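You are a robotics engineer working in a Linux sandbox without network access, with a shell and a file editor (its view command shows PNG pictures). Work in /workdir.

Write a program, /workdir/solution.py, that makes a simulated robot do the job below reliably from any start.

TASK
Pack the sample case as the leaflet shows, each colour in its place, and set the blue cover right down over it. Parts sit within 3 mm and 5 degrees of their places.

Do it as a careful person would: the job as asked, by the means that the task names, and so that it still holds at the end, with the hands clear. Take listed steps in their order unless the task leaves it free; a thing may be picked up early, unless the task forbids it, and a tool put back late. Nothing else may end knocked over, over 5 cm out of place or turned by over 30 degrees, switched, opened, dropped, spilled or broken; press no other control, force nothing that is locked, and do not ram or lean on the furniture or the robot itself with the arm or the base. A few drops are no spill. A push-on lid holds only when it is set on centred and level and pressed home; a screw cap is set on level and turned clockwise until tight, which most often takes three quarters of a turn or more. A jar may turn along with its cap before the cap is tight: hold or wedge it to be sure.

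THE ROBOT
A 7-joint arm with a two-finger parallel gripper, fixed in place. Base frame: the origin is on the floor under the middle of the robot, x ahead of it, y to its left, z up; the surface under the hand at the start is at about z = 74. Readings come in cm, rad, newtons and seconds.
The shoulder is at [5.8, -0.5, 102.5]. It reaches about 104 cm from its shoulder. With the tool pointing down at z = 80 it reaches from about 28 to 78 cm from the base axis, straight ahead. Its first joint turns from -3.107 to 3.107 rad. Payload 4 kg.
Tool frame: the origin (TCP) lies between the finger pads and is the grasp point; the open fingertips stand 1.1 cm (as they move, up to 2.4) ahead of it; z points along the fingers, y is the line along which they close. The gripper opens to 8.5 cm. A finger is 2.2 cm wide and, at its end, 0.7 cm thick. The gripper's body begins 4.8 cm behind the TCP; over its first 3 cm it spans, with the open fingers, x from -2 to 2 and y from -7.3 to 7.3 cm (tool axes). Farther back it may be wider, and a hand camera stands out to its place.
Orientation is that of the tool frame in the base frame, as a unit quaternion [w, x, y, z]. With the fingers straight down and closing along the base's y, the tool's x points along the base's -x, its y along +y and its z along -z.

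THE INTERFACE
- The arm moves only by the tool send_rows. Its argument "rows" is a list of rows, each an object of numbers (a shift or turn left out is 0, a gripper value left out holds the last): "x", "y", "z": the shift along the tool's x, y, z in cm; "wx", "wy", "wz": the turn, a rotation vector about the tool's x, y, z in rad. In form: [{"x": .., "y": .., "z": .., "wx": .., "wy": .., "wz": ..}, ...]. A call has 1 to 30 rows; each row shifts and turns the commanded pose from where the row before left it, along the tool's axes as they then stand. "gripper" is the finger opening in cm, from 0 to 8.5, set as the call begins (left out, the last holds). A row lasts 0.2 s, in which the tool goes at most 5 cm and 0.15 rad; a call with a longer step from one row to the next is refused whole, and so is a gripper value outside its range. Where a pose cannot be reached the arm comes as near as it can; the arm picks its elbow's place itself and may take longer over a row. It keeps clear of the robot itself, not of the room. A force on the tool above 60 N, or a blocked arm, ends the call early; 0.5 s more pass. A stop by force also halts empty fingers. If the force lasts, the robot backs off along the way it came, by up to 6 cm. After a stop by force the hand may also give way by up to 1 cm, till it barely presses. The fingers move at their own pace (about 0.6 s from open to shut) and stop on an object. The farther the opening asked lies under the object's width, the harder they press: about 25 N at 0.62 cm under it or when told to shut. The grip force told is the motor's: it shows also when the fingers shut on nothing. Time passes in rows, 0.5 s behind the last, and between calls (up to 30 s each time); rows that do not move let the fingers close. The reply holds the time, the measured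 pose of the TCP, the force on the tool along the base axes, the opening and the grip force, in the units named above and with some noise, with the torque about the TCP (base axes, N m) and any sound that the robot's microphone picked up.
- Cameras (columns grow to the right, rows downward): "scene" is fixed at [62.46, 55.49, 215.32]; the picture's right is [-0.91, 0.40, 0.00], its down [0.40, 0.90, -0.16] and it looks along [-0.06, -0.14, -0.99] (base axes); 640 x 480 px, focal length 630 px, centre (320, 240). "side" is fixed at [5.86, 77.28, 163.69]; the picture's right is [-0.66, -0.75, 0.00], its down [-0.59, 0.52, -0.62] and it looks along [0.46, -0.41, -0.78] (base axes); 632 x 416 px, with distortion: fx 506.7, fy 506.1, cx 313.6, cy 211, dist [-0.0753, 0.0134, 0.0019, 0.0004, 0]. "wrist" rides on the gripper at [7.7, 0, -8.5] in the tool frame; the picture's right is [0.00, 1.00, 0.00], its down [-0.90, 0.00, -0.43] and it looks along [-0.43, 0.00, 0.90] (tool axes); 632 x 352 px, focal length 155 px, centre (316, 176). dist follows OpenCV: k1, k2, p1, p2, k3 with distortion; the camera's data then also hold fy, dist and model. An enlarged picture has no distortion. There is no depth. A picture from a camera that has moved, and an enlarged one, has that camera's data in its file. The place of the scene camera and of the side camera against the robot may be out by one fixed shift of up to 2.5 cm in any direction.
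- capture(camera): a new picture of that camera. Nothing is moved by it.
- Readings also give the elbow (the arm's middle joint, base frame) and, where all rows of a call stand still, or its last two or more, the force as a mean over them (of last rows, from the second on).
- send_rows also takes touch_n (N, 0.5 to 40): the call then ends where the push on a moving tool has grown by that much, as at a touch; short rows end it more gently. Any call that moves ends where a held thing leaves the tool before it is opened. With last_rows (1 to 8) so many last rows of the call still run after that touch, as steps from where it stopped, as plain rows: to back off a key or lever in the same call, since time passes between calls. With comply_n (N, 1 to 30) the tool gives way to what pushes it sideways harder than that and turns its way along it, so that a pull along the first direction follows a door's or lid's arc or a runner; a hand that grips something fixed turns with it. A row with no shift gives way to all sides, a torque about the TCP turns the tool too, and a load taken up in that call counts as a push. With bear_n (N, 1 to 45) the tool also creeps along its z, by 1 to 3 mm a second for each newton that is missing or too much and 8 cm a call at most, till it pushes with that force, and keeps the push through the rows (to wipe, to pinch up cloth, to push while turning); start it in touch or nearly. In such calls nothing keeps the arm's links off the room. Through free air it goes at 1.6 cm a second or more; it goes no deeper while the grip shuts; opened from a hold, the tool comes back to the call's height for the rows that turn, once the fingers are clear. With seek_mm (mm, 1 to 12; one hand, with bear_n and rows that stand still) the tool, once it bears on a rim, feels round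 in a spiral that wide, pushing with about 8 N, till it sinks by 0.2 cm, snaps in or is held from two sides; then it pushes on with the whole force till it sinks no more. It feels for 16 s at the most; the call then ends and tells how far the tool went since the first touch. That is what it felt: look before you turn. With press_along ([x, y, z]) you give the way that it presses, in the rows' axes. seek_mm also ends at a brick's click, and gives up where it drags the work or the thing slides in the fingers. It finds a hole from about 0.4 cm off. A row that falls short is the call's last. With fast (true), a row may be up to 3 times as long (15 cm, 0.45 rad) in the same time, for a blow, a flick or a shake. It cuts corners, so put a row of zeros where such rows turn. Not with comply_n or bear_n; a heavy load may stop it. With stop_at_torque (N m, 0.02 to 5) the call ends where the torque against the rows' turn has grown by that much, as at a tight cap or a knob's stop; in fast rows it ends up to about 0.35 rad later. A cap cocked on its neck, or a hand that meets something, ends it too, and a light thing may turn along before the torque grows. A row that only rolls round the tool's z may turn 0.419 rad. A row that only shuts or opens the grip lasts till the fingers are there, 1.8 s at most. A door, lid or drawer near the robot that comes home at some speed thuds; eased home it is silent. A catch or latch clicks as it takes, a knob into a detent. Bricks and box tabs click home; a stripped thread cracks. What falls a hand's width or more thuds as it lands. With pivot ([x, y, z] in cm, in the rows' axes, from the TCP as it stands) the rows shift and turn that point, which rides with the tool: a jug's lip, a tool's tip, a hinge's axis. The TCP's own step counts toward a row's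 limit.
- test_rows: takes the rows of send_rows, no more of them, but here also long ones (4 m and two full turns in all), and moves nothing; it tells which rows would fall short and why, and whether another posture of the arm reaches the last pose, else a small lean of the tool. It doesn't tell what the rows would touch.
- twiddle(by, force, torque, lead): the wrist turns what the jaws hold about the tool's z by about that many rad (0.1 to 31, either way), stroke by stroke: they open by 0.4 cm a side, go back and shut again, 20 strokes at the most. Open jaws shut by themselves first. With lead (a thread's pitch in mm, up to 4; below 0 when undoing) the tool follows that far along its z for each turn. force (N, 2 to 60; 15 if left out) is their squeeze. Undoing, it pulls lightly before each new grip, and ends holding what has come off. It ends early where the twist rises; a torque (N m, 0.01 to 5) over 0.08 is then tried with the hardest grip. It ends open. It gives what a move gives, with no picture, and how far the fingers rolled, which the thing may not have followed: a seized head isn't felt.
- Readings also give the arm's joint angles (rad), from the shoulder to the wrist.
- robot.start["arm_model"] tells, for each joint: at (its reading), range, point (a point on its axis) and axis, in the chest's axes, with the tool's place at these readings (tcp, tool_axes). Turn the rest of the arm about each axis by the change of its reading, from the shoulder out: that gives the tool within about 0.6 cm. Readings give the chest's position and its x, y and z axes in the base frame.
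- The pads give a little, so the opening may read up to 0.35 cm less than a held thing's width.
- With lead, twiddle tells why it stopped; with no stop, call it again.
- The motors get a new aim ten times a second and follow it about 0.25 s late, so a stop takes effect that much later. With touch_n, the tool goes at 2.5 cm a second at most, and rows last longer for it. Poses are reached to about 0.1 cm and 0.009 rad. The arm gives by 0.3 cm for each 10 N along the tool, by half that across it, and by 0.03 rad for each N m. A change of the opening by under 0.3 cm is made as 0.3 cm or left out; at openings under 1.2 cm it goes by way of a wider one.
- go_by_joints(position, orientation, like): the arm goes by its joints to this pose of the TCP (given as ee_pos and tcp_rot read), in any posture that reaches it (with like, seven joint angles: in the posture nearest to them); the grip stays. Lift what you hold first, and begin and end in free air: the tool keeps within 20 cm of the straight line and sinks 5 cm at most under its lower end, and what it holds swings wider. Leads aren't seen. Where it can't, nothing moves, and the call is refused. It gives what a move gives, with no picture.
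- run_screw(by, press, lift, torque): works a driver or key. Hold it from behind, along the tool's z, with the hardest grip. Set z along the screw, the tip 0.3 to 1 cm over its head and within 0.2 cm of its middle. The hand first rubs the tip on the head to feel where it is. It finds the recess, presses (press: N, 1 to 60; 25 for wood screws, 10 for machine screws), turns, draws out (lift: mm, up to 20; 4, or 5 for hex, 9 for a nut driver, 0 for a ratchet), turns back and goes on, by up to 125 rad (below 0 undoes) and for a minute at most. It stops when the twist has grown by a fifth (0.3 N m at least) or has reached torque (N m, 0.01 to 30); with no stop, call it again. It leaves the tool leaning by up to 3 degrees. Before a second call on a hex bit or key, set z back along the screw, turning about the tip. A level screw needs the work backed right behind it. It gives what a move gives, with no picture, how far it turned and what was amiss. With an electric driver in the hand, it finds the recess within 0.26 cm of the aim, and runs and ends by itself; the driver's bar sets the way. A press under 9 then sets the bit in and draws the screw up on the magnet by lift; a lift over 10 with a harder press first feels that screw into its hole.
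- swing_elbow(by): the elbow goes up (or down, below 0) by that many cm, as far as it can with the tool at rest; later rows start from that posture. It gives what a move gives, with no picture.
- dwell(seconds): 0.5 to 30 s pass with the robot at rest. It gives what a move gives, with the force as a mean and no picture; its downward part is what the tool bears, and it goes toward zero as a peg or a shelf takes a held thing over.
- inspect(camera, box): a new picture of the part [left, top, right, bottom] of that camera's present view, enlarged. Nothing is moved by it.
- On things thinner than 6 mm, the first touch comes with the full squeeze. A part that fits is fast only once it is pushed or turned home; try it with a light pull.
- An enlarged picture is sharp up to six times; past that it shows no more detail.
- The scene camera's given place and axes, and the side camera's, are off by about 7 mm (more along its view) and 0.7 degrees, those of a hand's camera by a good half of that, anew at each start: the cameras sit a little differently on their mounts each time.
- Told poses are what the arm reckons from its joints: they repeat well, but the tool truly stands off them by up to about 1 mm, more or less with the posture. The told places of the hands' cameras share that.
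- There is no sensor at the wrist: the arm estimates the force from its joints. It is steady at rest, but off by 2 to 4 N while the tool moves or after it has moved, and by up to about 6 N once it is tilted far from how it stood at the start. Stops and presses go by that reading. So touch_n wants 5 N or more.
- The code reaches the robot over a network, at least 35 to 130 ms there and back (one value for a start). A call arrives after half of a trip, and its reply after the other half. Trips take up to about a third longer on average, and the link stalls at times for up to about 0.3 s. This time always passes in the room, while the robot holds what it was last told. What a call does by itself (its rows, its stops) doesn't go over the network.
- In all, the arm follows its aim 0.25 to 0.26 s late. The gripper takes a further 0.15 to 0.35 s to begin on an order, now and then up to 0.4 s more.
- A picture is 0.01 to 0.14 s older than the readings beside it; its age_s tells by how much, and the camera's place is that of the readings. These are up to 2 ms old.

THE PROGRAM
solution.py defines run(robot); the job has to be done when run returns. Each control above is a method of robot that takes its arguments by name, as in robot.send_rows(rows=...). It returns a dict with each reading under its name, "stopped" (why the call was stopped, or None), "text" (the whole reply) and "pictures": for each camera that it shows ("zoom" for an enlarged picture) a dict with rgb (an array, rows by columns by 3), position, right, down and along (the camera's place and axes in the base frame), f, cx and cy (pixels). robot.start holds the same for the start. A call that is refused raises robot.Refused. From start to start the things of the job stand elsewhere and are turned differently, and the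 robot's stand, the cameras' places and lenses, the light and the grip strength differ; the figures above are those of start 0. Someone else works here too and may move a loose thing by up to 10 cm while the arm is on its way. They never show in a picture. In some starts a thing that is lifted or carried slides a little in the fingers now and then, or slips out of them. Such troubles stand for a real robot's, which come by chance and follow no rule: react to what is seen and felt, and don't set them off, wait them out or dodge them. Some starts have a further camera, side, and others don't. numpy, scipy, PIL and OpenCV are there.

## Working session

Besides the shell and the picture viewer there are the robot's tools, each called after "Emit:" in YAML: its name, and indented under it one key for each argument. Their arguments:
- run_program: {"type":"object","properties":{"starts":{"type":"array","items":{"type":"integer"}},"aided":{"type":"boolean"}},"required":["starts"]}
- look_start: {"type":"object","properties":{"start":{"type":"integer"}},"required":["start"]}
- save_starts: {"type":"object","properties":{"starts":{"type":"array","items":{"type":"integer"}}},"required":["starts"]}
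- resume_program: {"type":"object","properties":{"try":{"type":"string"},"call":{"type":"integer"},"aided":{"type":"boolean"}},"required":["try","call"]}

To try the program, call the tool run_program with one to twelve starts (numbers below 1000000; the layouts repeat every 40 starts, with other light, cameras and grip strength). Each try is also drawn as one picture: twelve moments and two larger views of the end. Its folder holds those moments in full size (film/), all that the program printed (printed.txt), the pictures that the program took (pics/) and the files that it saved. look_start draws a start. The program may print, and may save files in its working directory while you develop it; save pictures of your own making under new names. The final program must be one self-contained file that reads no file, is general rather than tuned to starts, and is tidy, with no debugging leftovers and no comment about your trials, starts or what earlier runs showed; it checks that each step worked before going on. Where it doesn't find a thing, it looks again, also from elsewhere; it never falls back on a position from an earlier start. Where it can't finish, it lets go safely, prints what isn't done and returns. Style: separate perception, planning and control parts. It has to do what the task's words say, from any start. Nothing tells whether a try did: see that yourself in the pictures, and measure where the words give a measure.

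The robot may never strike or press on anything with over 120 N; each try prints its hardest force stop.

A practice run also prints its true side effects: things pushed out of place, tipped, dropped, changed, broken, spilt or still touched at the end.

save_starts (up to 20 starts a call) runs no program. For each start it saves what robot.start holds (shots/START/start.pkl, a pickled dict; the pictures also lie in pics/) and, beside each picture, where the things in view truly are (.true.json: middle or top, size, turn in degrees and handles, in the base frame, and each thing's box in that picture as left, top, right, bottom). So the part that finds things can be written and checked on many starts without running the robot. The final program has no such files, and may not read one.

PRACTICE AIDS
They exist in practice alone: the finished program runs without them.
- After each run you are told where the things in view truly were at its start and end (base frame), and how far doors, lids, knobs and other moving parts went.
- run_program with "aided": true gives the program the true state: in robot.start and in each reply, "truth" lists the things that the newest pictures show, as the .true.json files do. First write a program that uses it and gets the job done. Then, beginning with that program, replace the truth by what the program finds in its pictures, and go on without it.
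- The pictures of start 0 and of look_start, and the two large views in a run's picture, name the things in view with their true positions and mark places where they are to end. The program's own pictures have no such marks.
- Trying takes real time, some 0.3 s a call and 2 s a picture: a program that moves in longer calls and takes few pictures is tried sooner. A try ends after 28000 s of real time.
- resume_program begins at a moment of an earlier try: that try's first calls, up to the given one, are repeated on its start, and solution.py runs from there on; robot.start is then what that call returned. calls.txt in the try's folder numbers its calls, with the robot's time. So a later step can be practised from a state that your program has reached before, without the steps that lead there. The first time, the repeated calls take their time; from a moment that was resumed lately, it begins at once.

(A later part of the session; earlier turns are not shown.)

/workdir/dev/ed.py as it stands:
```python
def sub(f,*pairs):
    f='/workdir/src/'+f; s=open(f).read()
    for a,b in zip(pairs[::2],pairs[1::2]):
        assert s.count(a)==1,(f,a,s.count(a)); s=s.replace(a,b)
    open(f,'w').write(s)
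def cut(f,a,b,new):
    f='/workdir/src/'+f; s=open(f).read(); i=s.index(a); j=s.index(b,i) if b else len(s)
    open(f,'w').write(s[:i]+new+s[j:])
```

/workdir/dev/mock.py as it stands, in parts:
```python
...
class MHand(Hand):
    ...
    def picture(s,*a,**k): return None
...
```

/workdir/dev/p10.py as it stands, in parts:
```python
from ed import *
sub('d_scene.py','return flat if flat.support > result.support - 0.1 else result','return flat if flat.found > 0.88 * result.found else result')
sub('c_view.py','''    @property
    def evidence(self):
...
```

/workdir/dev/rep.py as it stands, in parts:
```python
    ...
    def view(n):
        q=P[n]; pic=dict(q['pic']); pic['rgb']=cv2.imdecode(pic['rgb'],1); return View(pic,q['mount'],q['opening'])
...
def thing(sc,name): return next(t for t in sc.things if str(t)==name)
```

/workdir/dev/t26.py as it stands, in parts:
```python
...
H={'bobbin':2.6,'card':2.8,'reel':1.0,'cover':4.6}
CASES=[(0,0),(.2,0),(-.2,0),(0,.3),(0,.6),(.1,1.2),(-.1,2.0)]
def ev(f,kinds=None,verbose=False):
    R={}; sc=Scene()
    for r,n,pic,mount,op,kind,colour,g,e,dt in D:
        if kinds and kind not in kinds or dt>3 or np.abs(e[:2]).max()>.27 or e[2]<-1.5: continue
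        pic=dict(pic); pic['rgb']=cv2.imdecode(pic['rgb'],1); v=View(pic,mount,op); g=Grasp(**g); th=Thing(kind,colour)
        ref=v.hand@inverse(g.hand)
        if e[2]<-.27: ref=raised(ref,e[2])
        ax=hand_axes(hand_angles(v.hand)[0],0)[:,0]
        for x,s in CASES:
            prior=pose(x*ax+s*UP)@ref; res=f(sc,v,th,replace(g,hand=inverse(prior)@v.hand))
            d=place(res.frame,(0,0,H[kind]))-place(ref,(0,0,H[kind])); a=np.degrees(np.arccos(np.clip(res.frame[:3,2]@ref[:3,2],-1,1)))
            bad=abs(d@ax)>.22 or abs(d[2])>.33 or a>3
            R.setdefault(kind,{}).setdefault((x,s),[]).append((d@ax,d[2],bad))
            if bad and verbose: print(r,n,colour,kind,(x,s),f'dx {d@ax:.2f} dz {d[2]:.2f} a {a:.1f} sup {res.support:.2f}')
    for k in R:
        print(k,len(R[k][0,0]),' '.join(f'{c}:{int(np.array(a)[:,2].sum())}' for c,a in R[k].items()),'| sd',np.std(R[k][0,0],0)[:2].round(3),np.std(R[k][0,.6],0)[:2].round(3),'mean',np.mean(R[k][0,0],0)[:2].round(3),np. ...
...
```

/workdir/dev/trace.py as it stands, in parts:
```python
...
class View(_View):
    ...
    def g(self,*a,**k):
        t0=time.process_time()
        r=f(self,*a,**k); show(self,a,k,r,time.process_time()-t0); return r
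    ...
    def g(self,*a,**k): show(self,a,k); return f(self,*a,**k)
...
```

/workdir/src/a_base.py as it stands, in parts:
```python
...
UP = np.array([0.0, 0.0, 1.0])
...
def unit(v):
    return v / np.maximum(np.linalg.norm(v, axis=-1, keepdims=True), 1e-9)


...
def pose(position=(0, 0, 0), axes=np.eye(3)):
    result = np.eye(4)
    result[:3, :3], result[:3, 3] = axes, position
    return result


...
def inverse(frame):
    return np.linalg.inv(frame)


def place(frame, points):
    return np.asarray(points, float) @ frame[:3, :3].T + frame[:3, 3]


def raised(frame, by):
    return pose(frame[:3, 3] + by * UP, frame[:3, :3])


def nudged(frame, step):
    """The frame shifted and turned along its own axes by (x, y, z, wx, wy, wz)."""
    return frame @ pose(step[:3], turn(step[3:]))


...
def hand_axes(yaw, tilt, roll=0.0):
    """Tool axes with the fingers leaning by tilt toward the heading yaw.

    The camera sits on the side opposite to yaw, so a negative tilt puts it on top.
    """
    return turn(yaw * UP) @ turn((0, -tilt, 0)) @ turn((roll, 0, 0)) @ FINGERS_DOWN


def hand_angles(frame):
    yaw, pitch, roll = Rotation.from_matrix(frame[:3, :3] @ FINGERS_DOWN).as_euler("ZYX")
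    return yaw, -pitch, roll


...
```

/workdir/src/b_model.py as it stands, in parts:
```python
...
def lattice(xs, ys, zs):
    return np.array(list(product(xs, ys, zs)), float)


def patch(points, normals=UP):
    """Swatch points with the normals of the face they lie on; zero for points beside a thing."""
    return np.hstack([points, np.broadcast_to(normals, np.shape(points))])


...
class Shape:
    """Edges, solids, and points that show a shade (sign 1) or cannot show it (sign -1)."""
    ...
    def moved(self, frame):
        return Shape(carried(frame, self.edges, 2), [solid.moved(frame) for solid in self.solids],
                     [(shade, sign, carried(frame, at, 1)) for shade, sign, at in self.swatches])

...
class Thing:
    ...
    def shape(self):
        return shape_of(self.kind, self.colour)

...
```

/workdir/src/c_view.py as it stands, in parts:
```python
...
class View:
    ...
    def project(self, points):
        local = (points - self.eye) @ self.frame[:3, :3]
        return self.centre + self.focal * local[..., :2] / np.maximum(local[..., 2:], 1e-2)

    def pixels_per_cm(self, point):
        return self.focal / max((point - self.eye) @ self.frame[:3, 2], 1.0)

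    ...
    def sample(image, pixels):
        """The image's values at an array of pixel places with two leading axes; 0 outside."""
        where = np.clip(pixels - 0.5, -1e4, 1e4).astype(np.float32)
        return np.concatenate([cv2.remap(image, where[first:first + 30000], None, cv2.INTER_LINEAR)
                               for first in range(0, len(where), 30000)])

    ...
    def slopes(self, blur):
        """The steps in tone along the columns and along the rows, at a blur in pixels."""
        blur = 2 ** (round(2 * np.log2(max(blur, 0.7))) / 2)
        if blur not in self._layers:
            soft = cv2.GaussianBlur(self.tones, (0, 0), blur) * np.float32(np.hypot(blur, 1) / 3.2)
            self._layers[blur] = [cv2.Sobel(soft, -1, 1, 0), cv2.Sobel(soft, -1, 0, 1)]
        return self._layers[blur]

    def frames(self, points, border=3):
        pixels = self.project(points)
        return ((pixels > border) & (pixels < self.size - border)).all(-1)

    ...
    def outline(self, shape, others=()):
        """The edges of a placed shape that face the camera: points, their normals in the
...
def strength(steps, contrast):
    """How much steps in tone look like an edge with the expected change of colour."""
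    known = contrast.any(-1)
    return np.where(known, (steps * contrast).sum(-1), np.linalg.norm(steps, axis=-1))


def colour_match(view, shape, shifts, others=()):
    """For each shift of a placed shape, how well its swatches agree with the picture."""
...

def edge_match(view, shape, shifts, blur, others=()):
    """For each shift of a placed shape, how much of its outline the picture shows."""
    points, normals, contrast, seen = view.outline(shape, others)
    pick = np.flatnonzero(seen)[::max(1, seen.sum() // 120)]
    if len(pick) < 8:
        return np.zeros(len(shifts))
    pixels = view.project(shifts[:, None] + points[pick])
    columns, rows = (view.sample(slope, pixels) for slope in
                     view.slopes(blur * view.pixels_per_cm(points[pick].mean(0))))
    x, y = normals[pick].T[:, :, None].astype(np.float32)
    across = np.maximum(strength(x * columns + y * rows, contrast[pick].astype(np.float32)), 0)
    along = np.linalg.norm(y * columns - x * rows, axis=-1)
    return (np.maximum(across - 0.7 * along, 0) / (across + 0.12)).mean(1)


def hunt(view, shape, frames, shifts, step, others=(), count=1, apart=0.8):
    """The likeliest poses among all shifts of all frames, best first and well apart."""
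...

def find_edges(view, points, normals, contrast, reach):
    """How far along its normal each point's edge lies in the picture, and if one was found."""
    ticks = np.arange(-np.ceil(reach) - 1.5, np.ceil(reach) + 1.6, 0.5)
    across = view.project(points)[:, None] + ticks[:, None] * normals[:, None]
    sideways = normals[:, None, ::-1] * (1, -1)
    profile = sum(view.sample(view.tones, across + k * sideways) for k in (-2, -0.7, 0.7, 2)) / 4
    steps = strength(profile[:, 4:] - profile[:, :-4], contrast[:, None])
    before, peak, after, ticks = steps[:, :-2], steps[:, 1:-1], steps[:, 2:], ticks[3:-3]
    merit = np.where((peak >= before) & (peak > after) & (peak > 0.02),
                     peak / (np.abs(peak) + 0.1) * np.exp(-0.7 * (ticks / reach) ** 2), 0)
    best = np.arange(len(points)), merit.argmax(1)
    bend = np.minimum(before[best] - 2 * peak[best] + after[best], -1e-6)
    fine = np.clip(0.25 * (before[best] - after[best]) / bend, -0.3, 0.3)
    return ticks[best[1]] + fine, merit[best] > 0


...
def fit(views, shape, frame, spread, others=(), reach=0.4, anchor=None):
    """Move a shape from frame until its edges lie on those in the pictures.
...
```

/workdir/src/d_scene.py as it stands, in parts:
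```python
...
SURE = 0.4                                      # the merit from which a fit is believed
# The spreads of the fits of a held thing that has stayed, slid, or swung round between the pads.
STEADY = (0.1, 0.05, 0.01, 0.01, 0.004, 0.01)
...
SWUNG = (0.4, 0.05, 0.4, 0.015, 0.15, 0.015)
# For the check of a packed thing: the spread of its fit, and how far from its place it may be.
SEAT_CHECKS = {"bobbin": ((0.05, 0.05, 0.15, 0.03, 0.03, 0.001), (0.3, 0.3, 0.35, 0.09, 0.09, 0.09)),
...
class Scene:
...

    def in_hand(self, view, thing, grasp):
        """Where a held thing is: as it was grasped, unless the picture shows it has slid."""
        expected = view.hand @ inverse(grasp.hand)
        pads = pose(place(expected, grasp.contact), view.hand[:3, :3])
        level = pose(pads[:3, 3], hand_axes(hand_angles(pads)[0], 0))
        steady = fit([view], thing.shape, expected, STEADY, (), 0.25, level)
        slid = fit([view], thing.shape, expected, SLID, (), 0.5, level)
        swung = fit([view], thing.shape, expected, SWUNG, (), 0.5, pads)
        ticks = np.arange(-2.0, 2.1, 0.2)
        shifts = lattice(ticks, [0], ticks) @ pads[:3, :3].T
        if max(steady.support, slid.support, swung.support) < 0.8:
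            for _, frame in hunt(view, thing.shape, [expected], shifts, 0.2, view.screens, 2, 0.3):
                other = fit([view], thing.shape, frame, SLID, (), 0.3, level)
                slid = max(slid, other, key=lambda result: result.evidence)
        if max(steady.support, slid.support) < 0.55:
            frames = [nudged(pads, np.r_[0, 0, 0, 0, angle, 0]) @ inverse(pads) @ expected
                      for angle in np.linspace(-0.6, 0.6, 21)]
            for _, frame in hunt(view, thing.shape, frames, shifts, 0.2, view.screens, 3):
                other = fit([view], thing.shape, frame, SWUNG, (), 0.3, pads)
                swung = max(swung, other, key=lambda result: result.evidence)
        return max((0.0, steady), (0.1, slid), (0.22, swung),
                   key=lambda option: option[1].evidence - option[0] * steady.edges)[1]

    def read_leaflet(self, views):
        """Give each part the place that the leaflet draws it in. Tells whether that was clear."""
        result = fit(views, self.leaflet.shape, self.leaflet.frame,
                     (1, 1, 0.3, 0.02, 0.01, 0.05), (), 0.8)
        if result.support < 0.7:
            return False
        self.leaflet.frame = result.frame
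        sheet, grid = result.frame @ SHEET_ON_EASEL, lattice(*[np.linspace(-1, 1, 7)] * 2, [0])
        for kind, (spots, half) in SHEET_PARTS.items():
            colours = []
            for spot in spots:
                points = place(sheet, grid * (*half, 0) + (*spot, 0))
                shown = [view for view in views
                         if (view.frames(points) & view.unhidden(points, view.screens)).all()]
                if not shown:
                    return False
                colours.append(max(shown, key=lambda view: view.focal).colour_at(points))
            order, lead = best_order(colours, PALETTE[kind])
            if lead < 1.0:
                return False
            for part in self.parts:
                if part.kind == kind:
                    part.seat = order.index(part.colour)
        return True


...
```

```bash
cd /workdir/dev && cat > t27.py <<'E'
from t26 import *
PAR=dict(blur=.05,px=.08,ps=.08,col=.5,cut=.7,sx=.2,dense=0)
def em(view,shape,shifts,blur,others=(),way=None):
    points, normals, contrast, seen = view.outline(shape, others)
    seen&=view.frames(points)
    if way is not None:
        seen&=np.abs((unit(view.project(points+.1*way)-view.project(points))*normals).sum(1))>PAR['cut']
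    pick = np.flatnonzero(seen)[::max(1, seen.sum() // 120)]
    if len(pick) < 5: return np.zeros(len(shifts))
    pixels = view.project(shifts[:, None] + points[pick])
    columns, rows = (view.sample(slope, pixels) for slope in view.slopes(blur * view.pixels_per_cm(points[pick].mean(0))))
    x, y = normals[pick].T[:, :, None].astype(np.float32)
    across = np.maximum(strength(x * columns + y * rows, contrast[pick].astype(np.float32)), 0)
    along = np.linalg.norm(y * columns - x * rows, axis=-1)
    return (np.maximum(across - 0.7 * along, 0) / (across + 0.12)).mean(1)
def scan(view,thing,expected,ax):
    out=[]
    for base in np.arange(0,2.6,.5):
        placed=thing.shape.moved(raised(expected,-base)); g=lattice(np.arange(-.5,.51,.05),[0],np.arange(-.25,.25,.05))
        shifts=g[:,:1]*ax+g[:,2:]*UP
        sc=em(view,placed,shifts,PAR['blur'],view.screens,UP)
        if PAR['col']: sc=sc*colour_match(view,placed,shifts,view.screens)**PAR['col']
        s=base-g[:,2]
        sc=sc-PAR['px']*(g[:,0]/PAR['sx'])**2/(1+(g[:,0]/PAR['sx'])**2/3)-PAR['ps']*np.minimum(np.abs(s)/.25,1)**2
        k=sc.argmax(); out.append((sc[k],pose(shifts[k]-base*UP)@expected))
    return max(out,key=lambda o:o[0])
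def new(sc,view,thing,grasp):
    expected = view.hand @ inverse(grasp.hand)
    ax=hand_axes(hand_angles(view.hand)[0],0)
    _,F=scan(view,thing,expected,ax[:,0])
    level=pose(place(F,grasp.contact),ax)
    return fit([view],thing.shape,F,(.04,.05,.04,.01,.004,.01),(),.15,level)
if __name__=='__main__':
    for a in sys.argv[3:]: k,x=a.split('='); PAR[k]=float(x)
    ev(new,sys.argv[2].split(','),sys.argv[1]=='v')
E
export OMP_NUM_THREADS=1; (python3 t27.py q bobbin > out/a.txt &  python3 t27.py q card,reel,cover > out/b.txt; wait); cat out/a.txt out/b.txt
```

```text
bobbin 181 (0, 0):0 (0.2, 0):5 (-0.2, 0):6 (0, 0.3):1 (0, 0.6):9 (0.1, 1.2):12 (-0.1, 2.0):7 | sd [0.036 0.045] [0.044 0.167] mean [-0.012 -0.011] [-0.012 -0.041]
card 109 (0, 0):0 (0.2, 0):3 (-0.2, 0):2 (0, 0.3):3 (0, 0.6):21 (0.1, 1.2):12 (-0.1, 2.0):7 | sd [0.064 0.05 ] [0.091 0.323] mean [0.026 0.05 ] [0.06  0.114]
reel 67 (0, 0):0 (0.2, 0):0 (-0.2, 0):0 (0, 0.3):0 (0, 0.6):0 (0.1, 1.2):0 (-0.1, 2.0):0 | sd [0.029 0.046] [0.03  0.055] mean [-0.01 -0.  ] [-0.011 -0.003]
cover 23 (0, 0):0 (0.2, 0):0 (-0.2, 0):0 (0, 0.3):0 (0, 0.6):0 (0.1, 1.2):0 (-0.1, 2.0):0 | sd [0.044 0.076] [0.043 0.081] mean [ 0.004 -0.012] [ 0.003 -0.012]
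```

```bash
cd /workdir/dev && export OMP_NUM_THREADS=1; (python3 t27.py v bobbin > out/a.txt &  python3 t27.py v card > out/b.txt; wait); grep -E "\(0, 0.6\) |1.2\) " out/a.txt out/b.txt | cut -c11-100 | head -60
```

```text
/017_start1 19 blue bobbin (0, 0.6) dx -0.17 dz -0.71 a 0.2 sup 0.66
/017_start1 19 blue bobbin (0.1, 1.2) dx -0.17 dz -0.66 a 0.1 sup 0.66
/017_start1 21 blue bobbin (0, 0.6) dx 0.10 dz -0.80 a 0.1 sup 0.51
/017_start1 21 blue bobbin (0.1, 1.2) dx 0.10 dz -0.80 a 0.1 sup 0.51
/018_start3 23 yellow bobbin (0.1, 1.2) dx 0.03 dz -0.49 a 0.2 sup 0.72
/018_start5 22 red bobbin (0, 0.6) dx 0.12 dz 0.44 a 0.1 sup 0.70
/018_start5 22 red bobbin (0.1, 1.2) dx 0.08 dz 0.35 a 0.2 sup 0.69
/018_start5 23 red bobbin (0.1, 1.2) dx 0.08 dz 0.37 a 0.6 sup 0.88
/018_start8 35 orange bobbin (0, 0.6) dx -0.03 dz -0.34 a 0.1 sup 0.77
/018_start8 35 orange bobbin (0.1, 1.2) dx -0.03 dz -0.34 a 0.1 sup 0.77
/018_start8 44 purple bobbin (0.1, 1.2) dx 0.14 dz -0.48 a 0.2 sup 0.73
/018_start9 19 blue bobbin (0, 0.6) dx 0.08 dz -1.20 a 0.1 sup 0.38
/018_start9 19 blue bobbin (0.1, 1.2) dx 0.13 dz -1.45 a 0.1 sup 0.48
/018_start9 20 blue bobbin (0, 0.6) dx -0.12 dz 0.51 a 0.1 sup 0.64
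/018_start9 39 green bobbin (0.1, 1.2) dx 0.23 dz -0.52 a 0.2 sup 0.80
/018_start9 54 purple bobbin (0, 0.6) dx 0.08 dz 0.39 a 0.1 sup 0.70
019_start20 49 green bobbin (0.1, 1.2) dx 0.13 dz -0.63 a 0.6 sup 0.69
019_start20 66 purple bobbin (0.1, 1.2) dx 0.05 dz -0.53 a 0.3 sup 0.64
019_start27 18 yellow bobbin (0, 0.6) dx 0.10 dz 0.49 a 0.3 sup 0.64
019_start27 31 red bobbin (0, 0.6) dx 0.10 dz -0.75 a 0.1 sup 0.63
019_start27 31 red bobbin (0.1, 1.2) dx 0.10 dz -0.75 a 0.1 sup 0.63
/016_start0 49 cream card (0, 0.6) dx -0.27 dz -1.70 a 0.3 sup 0.74
/016_start0 59 pink card (0.1, 1.2) dx 0.08 dz -1.25 a 0.1 sup 0.76
/016_start1 54 cream card (0, 0.6) dx -0.01 dz 0.60 a 0.1 sup 0.80
/016_start2 52 brown card (0, 0.6) dx -0.01 dz -1.30 a 0.3 sup 0.86
/016_start2 52 brown card (0.1, 1.2) dx 0.03 dz -1.25 a 0.3 sup 0.83
/017_start2 41 brown card (0, 0.6) dx 0.25 dz 0.59 a 0.3 sup 0.98
/017_start2 45 cream card (0, 0.6) dx 0.25 dz 0.54 a 0.6 sup 0.79
/018_start5 39 brown card (0, 0.6) dx 0.16 dz 0.59 a 0.2 sup 0.80
/018_start5 60 pink card (0, 0.6) dx -0.19 dz 0.58 a 0.3 sup 0.85
/018_start5 61 pink card (0, 0.6) dx -0.15 dz 0.42 a 0.0 sup 0.87
/018_start7 52 brown card (0, 0.6) dx 0.17 dz 0.48 a 0.3 sup 0.86
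/018_start8 53 cream card (0, 0.6) dx 0.25 dz 0.54 a 0.3 sup 0.85
/018_start8 53 cream card (0.1, 1.2) dx 0.21 dz 0.44 a 0.3 sup 0.94
/018_start9 61 brown card (0.1, 1.2) dx 0.04 dz 1.10 a 0.1 sup 0.68
/018_start9 69 cream card (0, 0.6) dx 0.15 dz 0.55 a 0.4 sup 0.74
/018_start9 69 cream card (0.1, 1.2) dx 0.13 dz 0.50 a 0.4 sup 0.76
019_start10 69 teal card (0, 0.6) dx 0.17 dz 0.55 a 0.5 sup 0.85
019_start10 69 teal card (0.1, 1.2) dx 0.13 dz 0.49 a 0.1 sup 0.45
019_start10 70 teal card (0, 0.6) dx 0.04 dz 0.47 a 0.3 sup 0.89
019_start20 70 brown card (0, 0.6) dx 0.22 dz 0.49 a 0.2 sup 0.64
019_start20 70 brown card (0.1, 1.2) dx 0.21 dz 0.44 a 0.2 sup 0.67
019_start20 71 brown card (0, 0.6) dx 0.26 dz 0.53 a 0.4 sup 0.94
019_start25 47 brown card (0.1, 1.2) dx 0.24 dz 0.45 a 0.3 sup 0.40
019_start25 54 cream card (0, 0.6) dx 0.26 dz 0.59 a 0.1 sup 0.87
019_start25 54 cream card (0.1, 1.2) dx 0.22 dz 0.44 a 0.0 sup 0.91
019_start25 58 teal card (0, 0.6) dx 0.22 dz 0.54 a 0.2 sup 0.63
019_start26 81 cream card (0, 0.6) dx -0.02 dz -1.34 a 0.2 sup 0.71
019_start26 81 cream card (0.1, 1.2) dx 0.06 dz -1.21 a 0.2 sup 0.68
019_start26 82 cream card (0, 0.6) dx 0.12 dz 0.54 a 0.4 sup 0.81
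019_start26 82 cream card (0.1, 1.2) dx 0.11 dz 0.50 a 0.4 sup 0.90
019_start26 93 teal card (0, 0.6) dx 0.21 dz 0.55 a 0.1 sup 0.76
019_start26 97 pink card (0, 0.6) dx 0.15 dz 0.51 a 0.3 sup 0.74
019_start26 97 pink card (0.1, 1.2) dx 0.15 dz 1.25 a 0.1 sup 0.74
```

```bash
cd /workdir && python3 - <<'E'
import glob,re
for f in sorted(glob.glob('runs/01[789]_start*/trace.txt')):
    L=open(f).read().split('\n'); out=[]
    for i,l in enumerate(L):
        if l.startswith('TAKE'): who=''.join(w[:2] for w in l.split()[1:])
        if 'seek_mm' in l:
            g=lambda l:[[float(x) for x in m.split()] for m in re.findall(r'(?:at|err) \[([^\]]*)\]',l)]
            a,b=g(L[i-1]),g(l); gap=a[1][2]-.2; d=[b[0][k]-a[0][k] for k in range(3)]
            out.append(f"{who} {gap:.2f}>{gap+d[2]:.2f} d{(d[0]**2+d[1]**2)**.5:.2f}")
    print(f[5:-10],'|'.join(out))
E
```

```text
017_start1 
017_start2 grbo 1.23>-0.10 d0.33|pubo 1.22>1.17 d0.03|pubo 1.23>-0.07 d0.41
017_start4 yebo 1.29>1.25 d0.05|yebo 1.27>-0.04 d0.39|rebo 1.19>1.17 d0.05|rebo 1.12>-0.17 d0.57|grbo 1.17>1.14 d0.04|grbo 1.19>-0.16 d0.49|orbo 1.29>-0.01 d0.17|teca 1.40>0.10 d0.10
018_start3 
018_start5 rebo 1.31>0.05 d0.19|grbo 1.22>0.02 d0.04|orbo 1.33>0.03 d0.14|pubo 1.31>-0.06 d0.19
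018_start6 blbo 1.23>0.02 d0.08|rebo 1.28>0.01 d0.07|orbo 1.31>-0.07 d0.24|pubo 1.30>-0.10 d0.28|pica 1.50>0.19 d0.06|grre 0.66>0.64 d0.06|grre 0.65>0.62 d0.14|grre 0.64>0.63 d0.10|grre 0.72>0.71 d0.03|grre 0.70>0.71 d0.27|grre 0.69>0.69 d0.07|grre 0.74>0.72 d0.06|grre 0.65>0.70 d0.32|grre 0.66>0.64 d0.11|co 1.63>0.92 d0.11
018_start7 rebo 1.28>-0.01 d0.00|pubo 1.26>-0.02 d0.19|brca 1.50>0.15 d0.09
018_start8 rebo 1.19>-0.02 d0.03|orbo 1.21>-0.07 d0.17|pica 1.43>0.13 d0.09|co 0.31>0.27 d0.04
018_start9 pubo 1.16>-0.07 d0.05|brca 1.39>1.37 d0.01|crca 1.35>0.02 d0.11
019_start10 crca 1.60>0.22 d0.27
019_start11 rebo 1.23>-0.04 d0.19|orbo 1.14>-0.07 d0.06|pubo 1.19>-0.05 d0.06
019_start20 blbo 1.36>0.06 d0.07|yebo 1.16>-0.12 d0.13
019_start25 rebo 1.20>-0.01 d0.07|grbo 1.23>0.05 d0.09|orbo 1.31>-0.10 d0.21|pubo 1.31>1.19 d0.06|pubo 1.35>0.14 d0.40
019_start26 blbo 1.03>-0.32 d0.22|orbo 1.26>-0.01 d0.15|pubo 1.24>-0.09 d0.22|brca 1.57>1.23 d0.08|brca 1.50>1.36 d0.07|brca 1.52>1.06 d0.19
019_start27 blbo 1.24>-0.02 d0.06|brca 2.02>1.95 d0.04|brca 1.97>1.91 d0.24|brca 1.88>1.64 d0.15|brca 1.38>1.35 d0.01|brca 1.35>1.22 d0.20|brca 1.27>0.90 d0.90|brca 1.16>0.63 d0.19|brca 0.91>0.38 d0.66|brca 0.78>0.45 d0.81
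```

```bash
cd /workdir/dev && python3 - <<'E'
s=open('t26.py').read()
s=s.replace("CASES=[(0,0),(.2,0),(-.2,0),(0,.3),(0,.6),(.1,1.2),(-.1,2.0)]","CASES=[(0,0),(.1,0),(-.1,0),(0,.3),(0,.6),(.05,1.2),(-.05,2.0)]").replace("bad=abs(d@ax)>.22 or abs(d[2])>.33 or a>3","bad=abs(d@ax)>.17 or abs(d[2])>.45 or a>3")
open('t26.py','w').write(s)
s=open('t27.py').read()
s=s.replace("sc=sc-PAR['px']*(g[:,0]/PAR['sx'])**2/(1+(g[:,0]/PAR['sx'])**2/3)-PAR['ps']*np.minimum(np.abs(s)/.25,1)**2","sc=sc-PAR['p']*(np.log1p((g[:,0]/PAR['sx'])**2)+PAR['ps']*np.log1p((s/PAR['sz'])**2))")
s=s.replace("PAR=dict(blur=.05,px=.08,ps=.08,col=.5,cut=.7,sx=.2,dense=0)","PAR=dict(blur=.05,p=.1,ps=.3,col=.5,cut=.7,sx=.08,sz=.4,hem=0)")
s=s.replace("        s=base-g[:,2]\n","""        if PAR['hem'] and thing.kind=='card':
            sw=lambda z:np.vstack([patch(lattice([k*2.5],[0],z),(k,0,0)) for k in (-1,1)])
            sh=Shape(thing.shape.edges,thing.shape.solids,[(thing.colour,1,sw((2.2,2.6,3.2))),(thing.colour,-1,sw((.5,1.,1.4)))]).moved(raised(expected,-base))
            sc=sc*colour_match(view,sh,shifts,view.screens)**PAR['hem']
        s=base-g[:,2]
""")
open('t27.py','w').write(s)
E
export OMP_NUM_THREADS=1; r(){ echo "$@" $(python3 t27.py q "$@"); }; (r card; r card hem=.5 col=0; r card hem=1 col=0; r card blur=.09 hem=1 col=0) > out/a.txt & (r bobbin; r bobbin blur=.09; r bobbin col=1 ) > out/b.txt; wait; cat out/a.txt out/b.txt
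```

```text
card card 109 (0, 0):1 (0.1, 0):3 (-0.1, 0):5 (0, 0.3):1 (0, 0.6):0 (0.05, 1.2):5 (-0.05, 2.0):12 | sd [0.039 0.085] [0.035 0.092] mean [0.01 0.027] [0.016 0.05 ]
card hem=.5 col=0 card 109 (0, 0):4 (0.1, 0):3 (-0.1, 0):6 (0, 0.3):2 (0, 0.6):24 (0.05, 1.2):27 (-0.05, 2.0):31 | sd [0.038 0.219] [0.036 0.286] mean [ 0.011 -0.004] [0.017 0.149]
card hem=1 col=0 card 109 (0, 0):3 (0.1, 0):2 (-0.1, 0):5 (0, 0.3):1 (0, 0.6):23 (0.05, 1.2):26 (-0.05, 2.0):33 | sd [0.037 0.201] [0.035 0.268] mean [0.01 0.005] [0.015 0.158]
card blur=.09 hem=1 col=0 card 109 (0, 0):0 (0.1, 0):1 (-0.1, 0):0 (0, 0.3):0 (0, 0.6):22 (0.05, 1.2):25 (-0.05, 2.0):28 | sd [0.031 0.062] [0.028 0.229] mean [0.006 0.03 ] [0.009 0.169]
bobbin bobbin 181 (0, 0):1 (0.1, 0):6 (-0.1, 0):4 (0, 0.3):0 (0, 0.6):0 (0.05, 1.2):3 (-0.05, 2.0):2 | sd [0.024 0.076] [0.02 0.082] mean [-0.006 -0.01 ] [-0.005 -0.002]
bobbin blur=.09 bobbin 181 (0, 0):3 (0.1, 0):9 (-0.1, 0):6 (0, 0.3):1 (0, 0.6):3 (0.05, 1.2):7 (-0.05, 2.0):4 | sd [0.023 0.105] [0.018 0.107] mean [-0.007 -0.017] [-0.005 -0.002]
bobbin col=1 bobbin 181 (0, 0):1 (0.1, 0):6 (-0.1, 0):4 (0, 0.3):0 (0, 0.6):0 (0.05, 1.2):3 (-0.05, 2.0):2 | sd [0.023 0.075] [0.02 0.083] mean [-0.006 -0.01 ] [-0.006 -0.002]
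```

```bash
cd /workdir/dev && export OMP_NUM_THREADS=1; r(){ echo "$@" $(python3 t27.py q "$@" | cut -d'|' -f1); }; (r card blur=.08; r card blur=.08 col=0; r card col=0; r card blur=.07 col=.25 ps=.2 ) > out/a.txt & (r bobbin col=0;  r bobbin sx=.12; r card blur=.08 sx=.12 ) > out/b.txt; wait; cat out/a.txt out/b.txt
```

```text
card blur=.08 card 109 (0, 0):0 (0.1, 0):4 (-0.1, 0):1 (0, 0.3):0 (0, 0.6):1 (0.05, 1.2):6 (-0.05, 2.0):3
card blur=.08 col=0 card 109 (0, 0):2 (0.1, 0):6 (-0.1, 0):3 (0, 0.3):2 (0, 0.6):1 (0.05, 1.2):5 (-0.05, 2.0):3
card col=0 card 109 (0, 0):3 (0.1, 0):3 (-0.1, 0):7 (0, 0.3):3 (0, 0.6):2 (0.05, 1.2):7 (-0.05, 2.0):10
card blur=.07 col=.25 ps=.2 card 109 (0, 0):2 (0.1, 0):5 (-0.1, 0):5 (0, 0.3):2 (0, 0.6):1 (0.05, 1.2):5 (-0.05, 2.0):2
bobbin col=0 bobbin 181 (0, 0):1 (0.1, 0):6 (-0.1, 0):3 (0, 0.3):0 (0, 0.6):0 (0.05, 1.2):3 (-0.05, 2.0):1
bobbin sx=.12 bobbin 181 (0, 0):1 (0.1, 0):3 (-0.1, 0):3 (0, 0.3):0 (0, 0.6):0 (0.05, 1.2):2 (-0.05, 2.0):2
card blur=.08 sx=.12 card 109 (0, 0):0 (0.1, 0):2 (-0.1, 0):0 (0, 0.3):0 (0, 0.6):0 (0.05, 1.2):5 (-0.05, 2.0):3
```

```bash
cd /workdir/dev && cat > p11.py <<'E'
from ed import *
sub('c_view.py','''def edge_match(view, shape, shifts, blur, others=()):
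    """For each shift of a placed shape, how much of its outline the picture shows."""
    points, normals, contrast, seen = view.outline(shape, others)
    pick = np.flatnonzero(seen)[::max(1, seen.sum() // 120)]
    if len(pick) < 8:
''','''def edge_match(view, shape, shifts, blur, others=(), crossing=None):
    """For each shift of a placed shape, how much of its outline the picture shows.

    With crossing, only those edges count that run across that direction in the picture.
    """
    points, normals, contrast, seen = view.outline(shape, others)
    if crossing is not None:
        ways = unit(view.project(points + 0.1 * crossing) - view.project(points))
        seen &= view.frames(points) & (np.abs((ways * normals).sum(1)) > 0.7)
    pick = np.flatnonzero(seen)[::max(1, seen.sum() // 120)]
    if len(pick) < (8 if crossing is None else 5):
''')
sub('c_view.py','''def find_edges(''','''def slid(view, shape, frame, axes, leeway):
    """The likeliest pose of a shape that may have slid from frame along x and down z of axes."""
    steps = lattice(np.arange(-0.6, 0.61, 0.05), [0], np.arange(-0.25, 0.25, 0.05))
    shifts, options = steps @ axes.T, []
    for drop in np.arange(0, 2.6, 0.5):
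        lower = pose(drop * axes[:, 2]) @ frame
        placed = shape.moved(lower)
        rarity = np.log1p(((steps + drop * UP)[:, ::2] / leeway) ** 2) @ (0.1, 0.03)
        scores = (edge_match(view, placed, shifts, 0.07, view.screens, UP)
                  * np.sqrt(colour_match(view, placed, shifts, view.screens)) - rarity)
        options.append((scores.max(), pose(shifts[scores.argmax()]) @ lower))
    return max(options, key=lambda option: option[0])[1]


def find_edges(''')
cut('d_scene.py','# The spreads of the fits of a held','# For the check of a packed','''# How far a held thing is likely to be off, sideways and downward: as a rule, and after a touch.
LIFTED, GAUGED = (0.12, 0.4), (0.5, 0.02)
# The spreads of the fits of a held thing that is straight, or has swung round between the pads.
STRAIGHT = (0.04, 0.05, 0.04, 0.01, 0.004, 0.01)
SWUNG = (0.4, 0.05, 0.4, 0.015, 0.15, 0.015)
''')
cut('d_scene.py','    def in_hand(','    def read_leaflet','''    def in_hand(self, view, thing, grasp, leeway=LIFTED):
        """Where a held thing is: it may have slid between the pads, or at worst swung round."""
        expected, level = view.hand @ inverse(grasp.hand), hand_axes(hand_angles(view.hand)[0], 0)
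        frame = slid(view, thing.shape, expected, level, leeway)
        straight = fit([view], thing.shape, frame, STRAIGHT, (), 0.15,
                       pose(place(frame, grasp.contact), level))
        if straight.support >= 0.55:
            return straight
        pads = pose(place(expected, grasp.contact), view.hand[:3, :3])
        ticks = np.arange(-2.0, 2.1, 0.2)
        frames = [nudged(pads, np.r_[0, 0, 0, 0, angle, 0]) @ inverse(pads) @ expected
                  for angle in np.linspace(-0.6, 0.6, 21)]
        found = hunt(view, thing.shape, frames, lattice(ticks, [0], ticks) @ pads[:3, :3].T, 0.2,
                     view.screens, 3)
        swung = max((fit([view], thing.shape, frame, SWUNG, (), 0.4, pads)
                     for _, frame in [(0, expected), *found]), key=lambda result: result.evidence)
        return swung if swung.evidence > straight.evidence + 0.22 * straight.edges else straight

''')
E
python3 p11.py; export OMP_NUM_THREADS=1; cat > t28.py <<'E'
from t26 import *
import t26
t26.CASES[:]=[(0,0),(.3,.08),(-.3,-.08),(.45,-.08),(-.45,.08),(0,.25),(0,-.3)]
ev(lambda sc,v,t,g:sc.in_hand(v,t,g,GAUGED),['card','bobbin'])
E
python3 t26.py v > out/a.txt & python3 t28.py > out/b.txt; wait; cut -c1-170 out/a.txt | tail -32; cat out/b.txt
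```

```text
/018_start9 19 blue bobbin (0.05, 1.2) dx 0.67 dz -1.51 a 15.2 sup 0.72
/018_start9 20 blue bobbin (0.1, 0) dx 0.11 dz -1.31 a 0.2 sup 0.58
/018_start9 20 blue bobbin (0.05, 1.2) dx 0.09 dz -1.07 a 0.1 sup 0.58
/018_start9 54 purple bobbin (0.1, 0) dx 0.20 dz 0.11 a 0.1 sup 0.95
/018_start9 54 purple bobbin (0, 0.6) dx 0.06 dz 0.45 a 0.3 sup 0.64
/018_start9 54 purple bobbin (-0.05, 2.0) dx 0.06 dz 0.45 a 0.3 sup 0.64
/018_start9 69 cream card (0.05, 1.2) dx 0.12 dz 0.49 a 0.4 sup 0.76
/018_start9 69 cream card (-0.05, 2.0) dx -0.04 dz 1.75 a 0.4 sup 0.61
019_start10 69 teal card (0.05, 1.2) dx 0.17 dz 0.55 a 0.5 sup 0.85
019_start10 70 teal card (0.05, 1.2) dx 0.04 dz 0.47 a 0.3 sup 0.89
019_start11 84 pink card (0.05, 1.2) dx 0.62 dz 1.44 a 14.5 sup 0.71
019_start20 49 green bobbin (0.1, 0) dx 0.13 dz -0.59 a 0.5 sup 0.73
019_start20 64 purple bobbin (-0.1, 0) dx -0.09 dz -0.80 a 0.3 sup 0.61
019_start20 66 purple bobbin (0.1, 0) dx 0.05 dz -0.53 a 0.3 sup 0.64
019_start20 66 purple bobbin (0.05, 1.2) dx 0.06 dz -0.58 a 0.3 sup 0.62
019_start20 104 pink card (-0.05, 2.0) dx 1.11 dz 1.47 a 5.4 sup 0.65
019_start25 54 cream card (-0.05, 2.0) dx -0.04 dz 1.29 a 0.3 sup 0.84
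019_start26 27 yellow bobbin (-0.1, 0) dx -0.04 dz -0.28 a 3.7 sup 0.64
019_start26 27 yellow bobbin (-0.05, 2.0) dx -0.05 dz -0.24 a 3.7 sup 0.65
019_start26 82 cream card (0.05, 1.2) dx 0.12 dz 0.54 a 0.4 sup 0.81
019_start26 97 pink card (0.1, 0) dx -0.07 dz 0.26 a 5.4 sup 0.73
019_start26 97 pink card (0.05, 1.2) dx 0.07 dz 0.99 a 0.2 sup 0.77
019_start27 31 red bobbin (0, 0) dx 0.08 dz -0.48 a 0.1 sup 0.78
019_start27 31 red bobbin (0.1, 0) dx 0.10 dz -0.69 a 0.2 sup 0.72
019_start27 31 red bobbin (0, 0.3) dx 0.09 dz -0.53 a 0.1 sup 0.79
019_start27 31 red bobbin (0, 0.6) dx 0.09 dz -0.53 a 0.1 sup 0.79
019_start27 31 red bobbin (0.05, 1.2) dx 0.10 dz -0.75 a 0.1 sup 0.63
019_start27 31 red bobbin (-0.05, 2.0) dx 0.09 dz -0.53 a 0.1 sup 0.79
bobbin 181 (0, 0):2 (0.1, 0):6 (-0.1, 0):3 (0, 0.3):1 (0, 0.6):2 (0.05, 1.2):6 (-0.05, 2.0):4 | sd [0.03  0.091] [0.025 0.091] mean [-0.006 -0.02 ] [-0.005 -0.003]
card 109 (0, 0):0 (0.1, 0):3 (-0.1, 0):1 (0, 0.3):0 (0, 0.6):0 (0.05, 1.2):8 (-0.05, 2.0):7 | sd [0.04  0.068] [0.041 0.083] mean [0.014 0.039] [0.02  0.061]
reel 67 (0, 0):0 (0.1, 0):0 (-0.1, 0):0 (0, 0.3):0 (0, 0.6):0 (0.05, 1.2):0 (-0.05, 2.0):0 | sd [0.018 0.051] [0.018 0.052] mean [-0.005  0.003] [-0.003  0.007]
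cover 23 (0, 0):0 (0.1, 0):0 (-0.1, 0):0 (0, 0.3):0 (0, 0.6):0 (0.05, 1.2):0 (-0.05, 2.0):0 | sd [0.041 0.082] [0.041 0.083] mean [ 0.002 -0.011] [ 0.002 -0.007]Traceback (most recent call last):
  File "/workdir/dev/t28.py", line 4, in <module>
    ev(lambda sc,v,t,g:sc.in_hand(v,t,g,GAUGED),['card','bobbin'])
    ~~^^^^^^^^^^^^^^^^^^^^^^^^^^^^^^^^^^^^^^^^^^^^^^^^^^^^^^^^^^^^
  File "/workdir/dev/t26.py", line 22, in ev
    print(k,len(R[k][0,0]),' '.join(f'{c}:{int(np.array(a)[:,2].sum())}' for c,a in R[k].items()),'| sd',np.std(R[k][0,0],0)[:2].round(3),np.std(R[k][0,.6],0)[:2].round(3),'mean',np.mean(R[k][0,0],0)[:2].round(3),np.mean(R[k][0,.6],0)[:2].round(3))
                                                                                                                                                 ~~~~^^^^^^
KeyError: (0, 0.6)
```

```bash
cd /workdir/dev && cat > p12.py <<'E'
from ed import *
sub('d_scene.py','''        frame = slid(view, thing.shape, expected, level, leeway)
        straight = fit([view], thing.shape, frame, STRAIGHT, (), 0.15,
                       pose(place(frame, grasp.contact), level))
''','''        moved, steady = (fit([view], thing.shape, frame, STRAIGHT, (), 0.2,
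                             pose(place(frame, grasp.contact), level))
                         for frame in (slid(view, thing.shape, expected, level, leeway), expected))
        straight = steady if steady.support > moved.support + 0.05 else moved
''')
E
python3 p12.py; sed -i 's/R\[k\]\[0,.6\]/R[k][CASES[4]]/g' t26.py; export OMP_NUM_THREADS=1; python3 t26.py q > out/a.txt & python3 t28.py > out/b.txt; wait; cut -c1-170 out/a.txt | tail -32; cat out/b.txt
```

```text
bobbin 181 (0, 0):0 (0.1, 0):4 (-0.1, 0):2 (0, 0.3):1 (0, 0.6):2 (0.05, 1.2):6 (-0.05, 2.0):4 | sd [0.028 0.075] [0.025 0.091] mean [-0.006 -0.015] [-0.005 -0.003]
card 109 (0, 0):0 (0.1, 0):1 (-0.1, 0):1 (0, 0.3):0 (0, 0.6):0 (0.05, 1.2):8 (-0.05, 2.0):7 | sd [0.04  0.064] [0.04  0.083] mean [0.014 0.041] [0.02  0.061]
reel 67 (0, 0):0 (0.1, 0):0 (-0.1, 0):0 (0, 0.3):0 (0, 0.6):0 (0.05, 1.2):0 (-0.05, 2.0):0 | sd [0.018 0.051] [0.018 0.052] mean [-0.005  0.003] [-0.003  0.007]
cover 23 (0, 0):0 (0.1, 0):0 (-0.1, 0):0 (0, 0.3):0 (0, 0.6):0 (0.05, 1.2):0 (-0.05, 2.0):0 | sd [0.041 0.082] [0.041 0.083] mean [ 0.003 -0.011] [ 0.002 -0.008]
bobbin 181 (0, 0):2 (0.3, 0.08):2 (-0.3, -0.08):4 (0.45, -0.08):2 (-0.45, 0.08):5 (0, 0.25):24 (0, -0.3):86 | sd [0.042 0.014] [0.046 0.193] mean [-0.011 -0.003] [0.019 0.037]
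card 109 (0, 0):4 (0.3, 0.08):6 (-0.3, -0.08):8 (0.45, -0.08):9 (-0.45, 0.08):7 (0, 0.25):24 (0, -0.3):14 | sd [0.061 0.018] [0.115 0.014] mean [ 0.004 -0.   ] [0.019 0.082]
```

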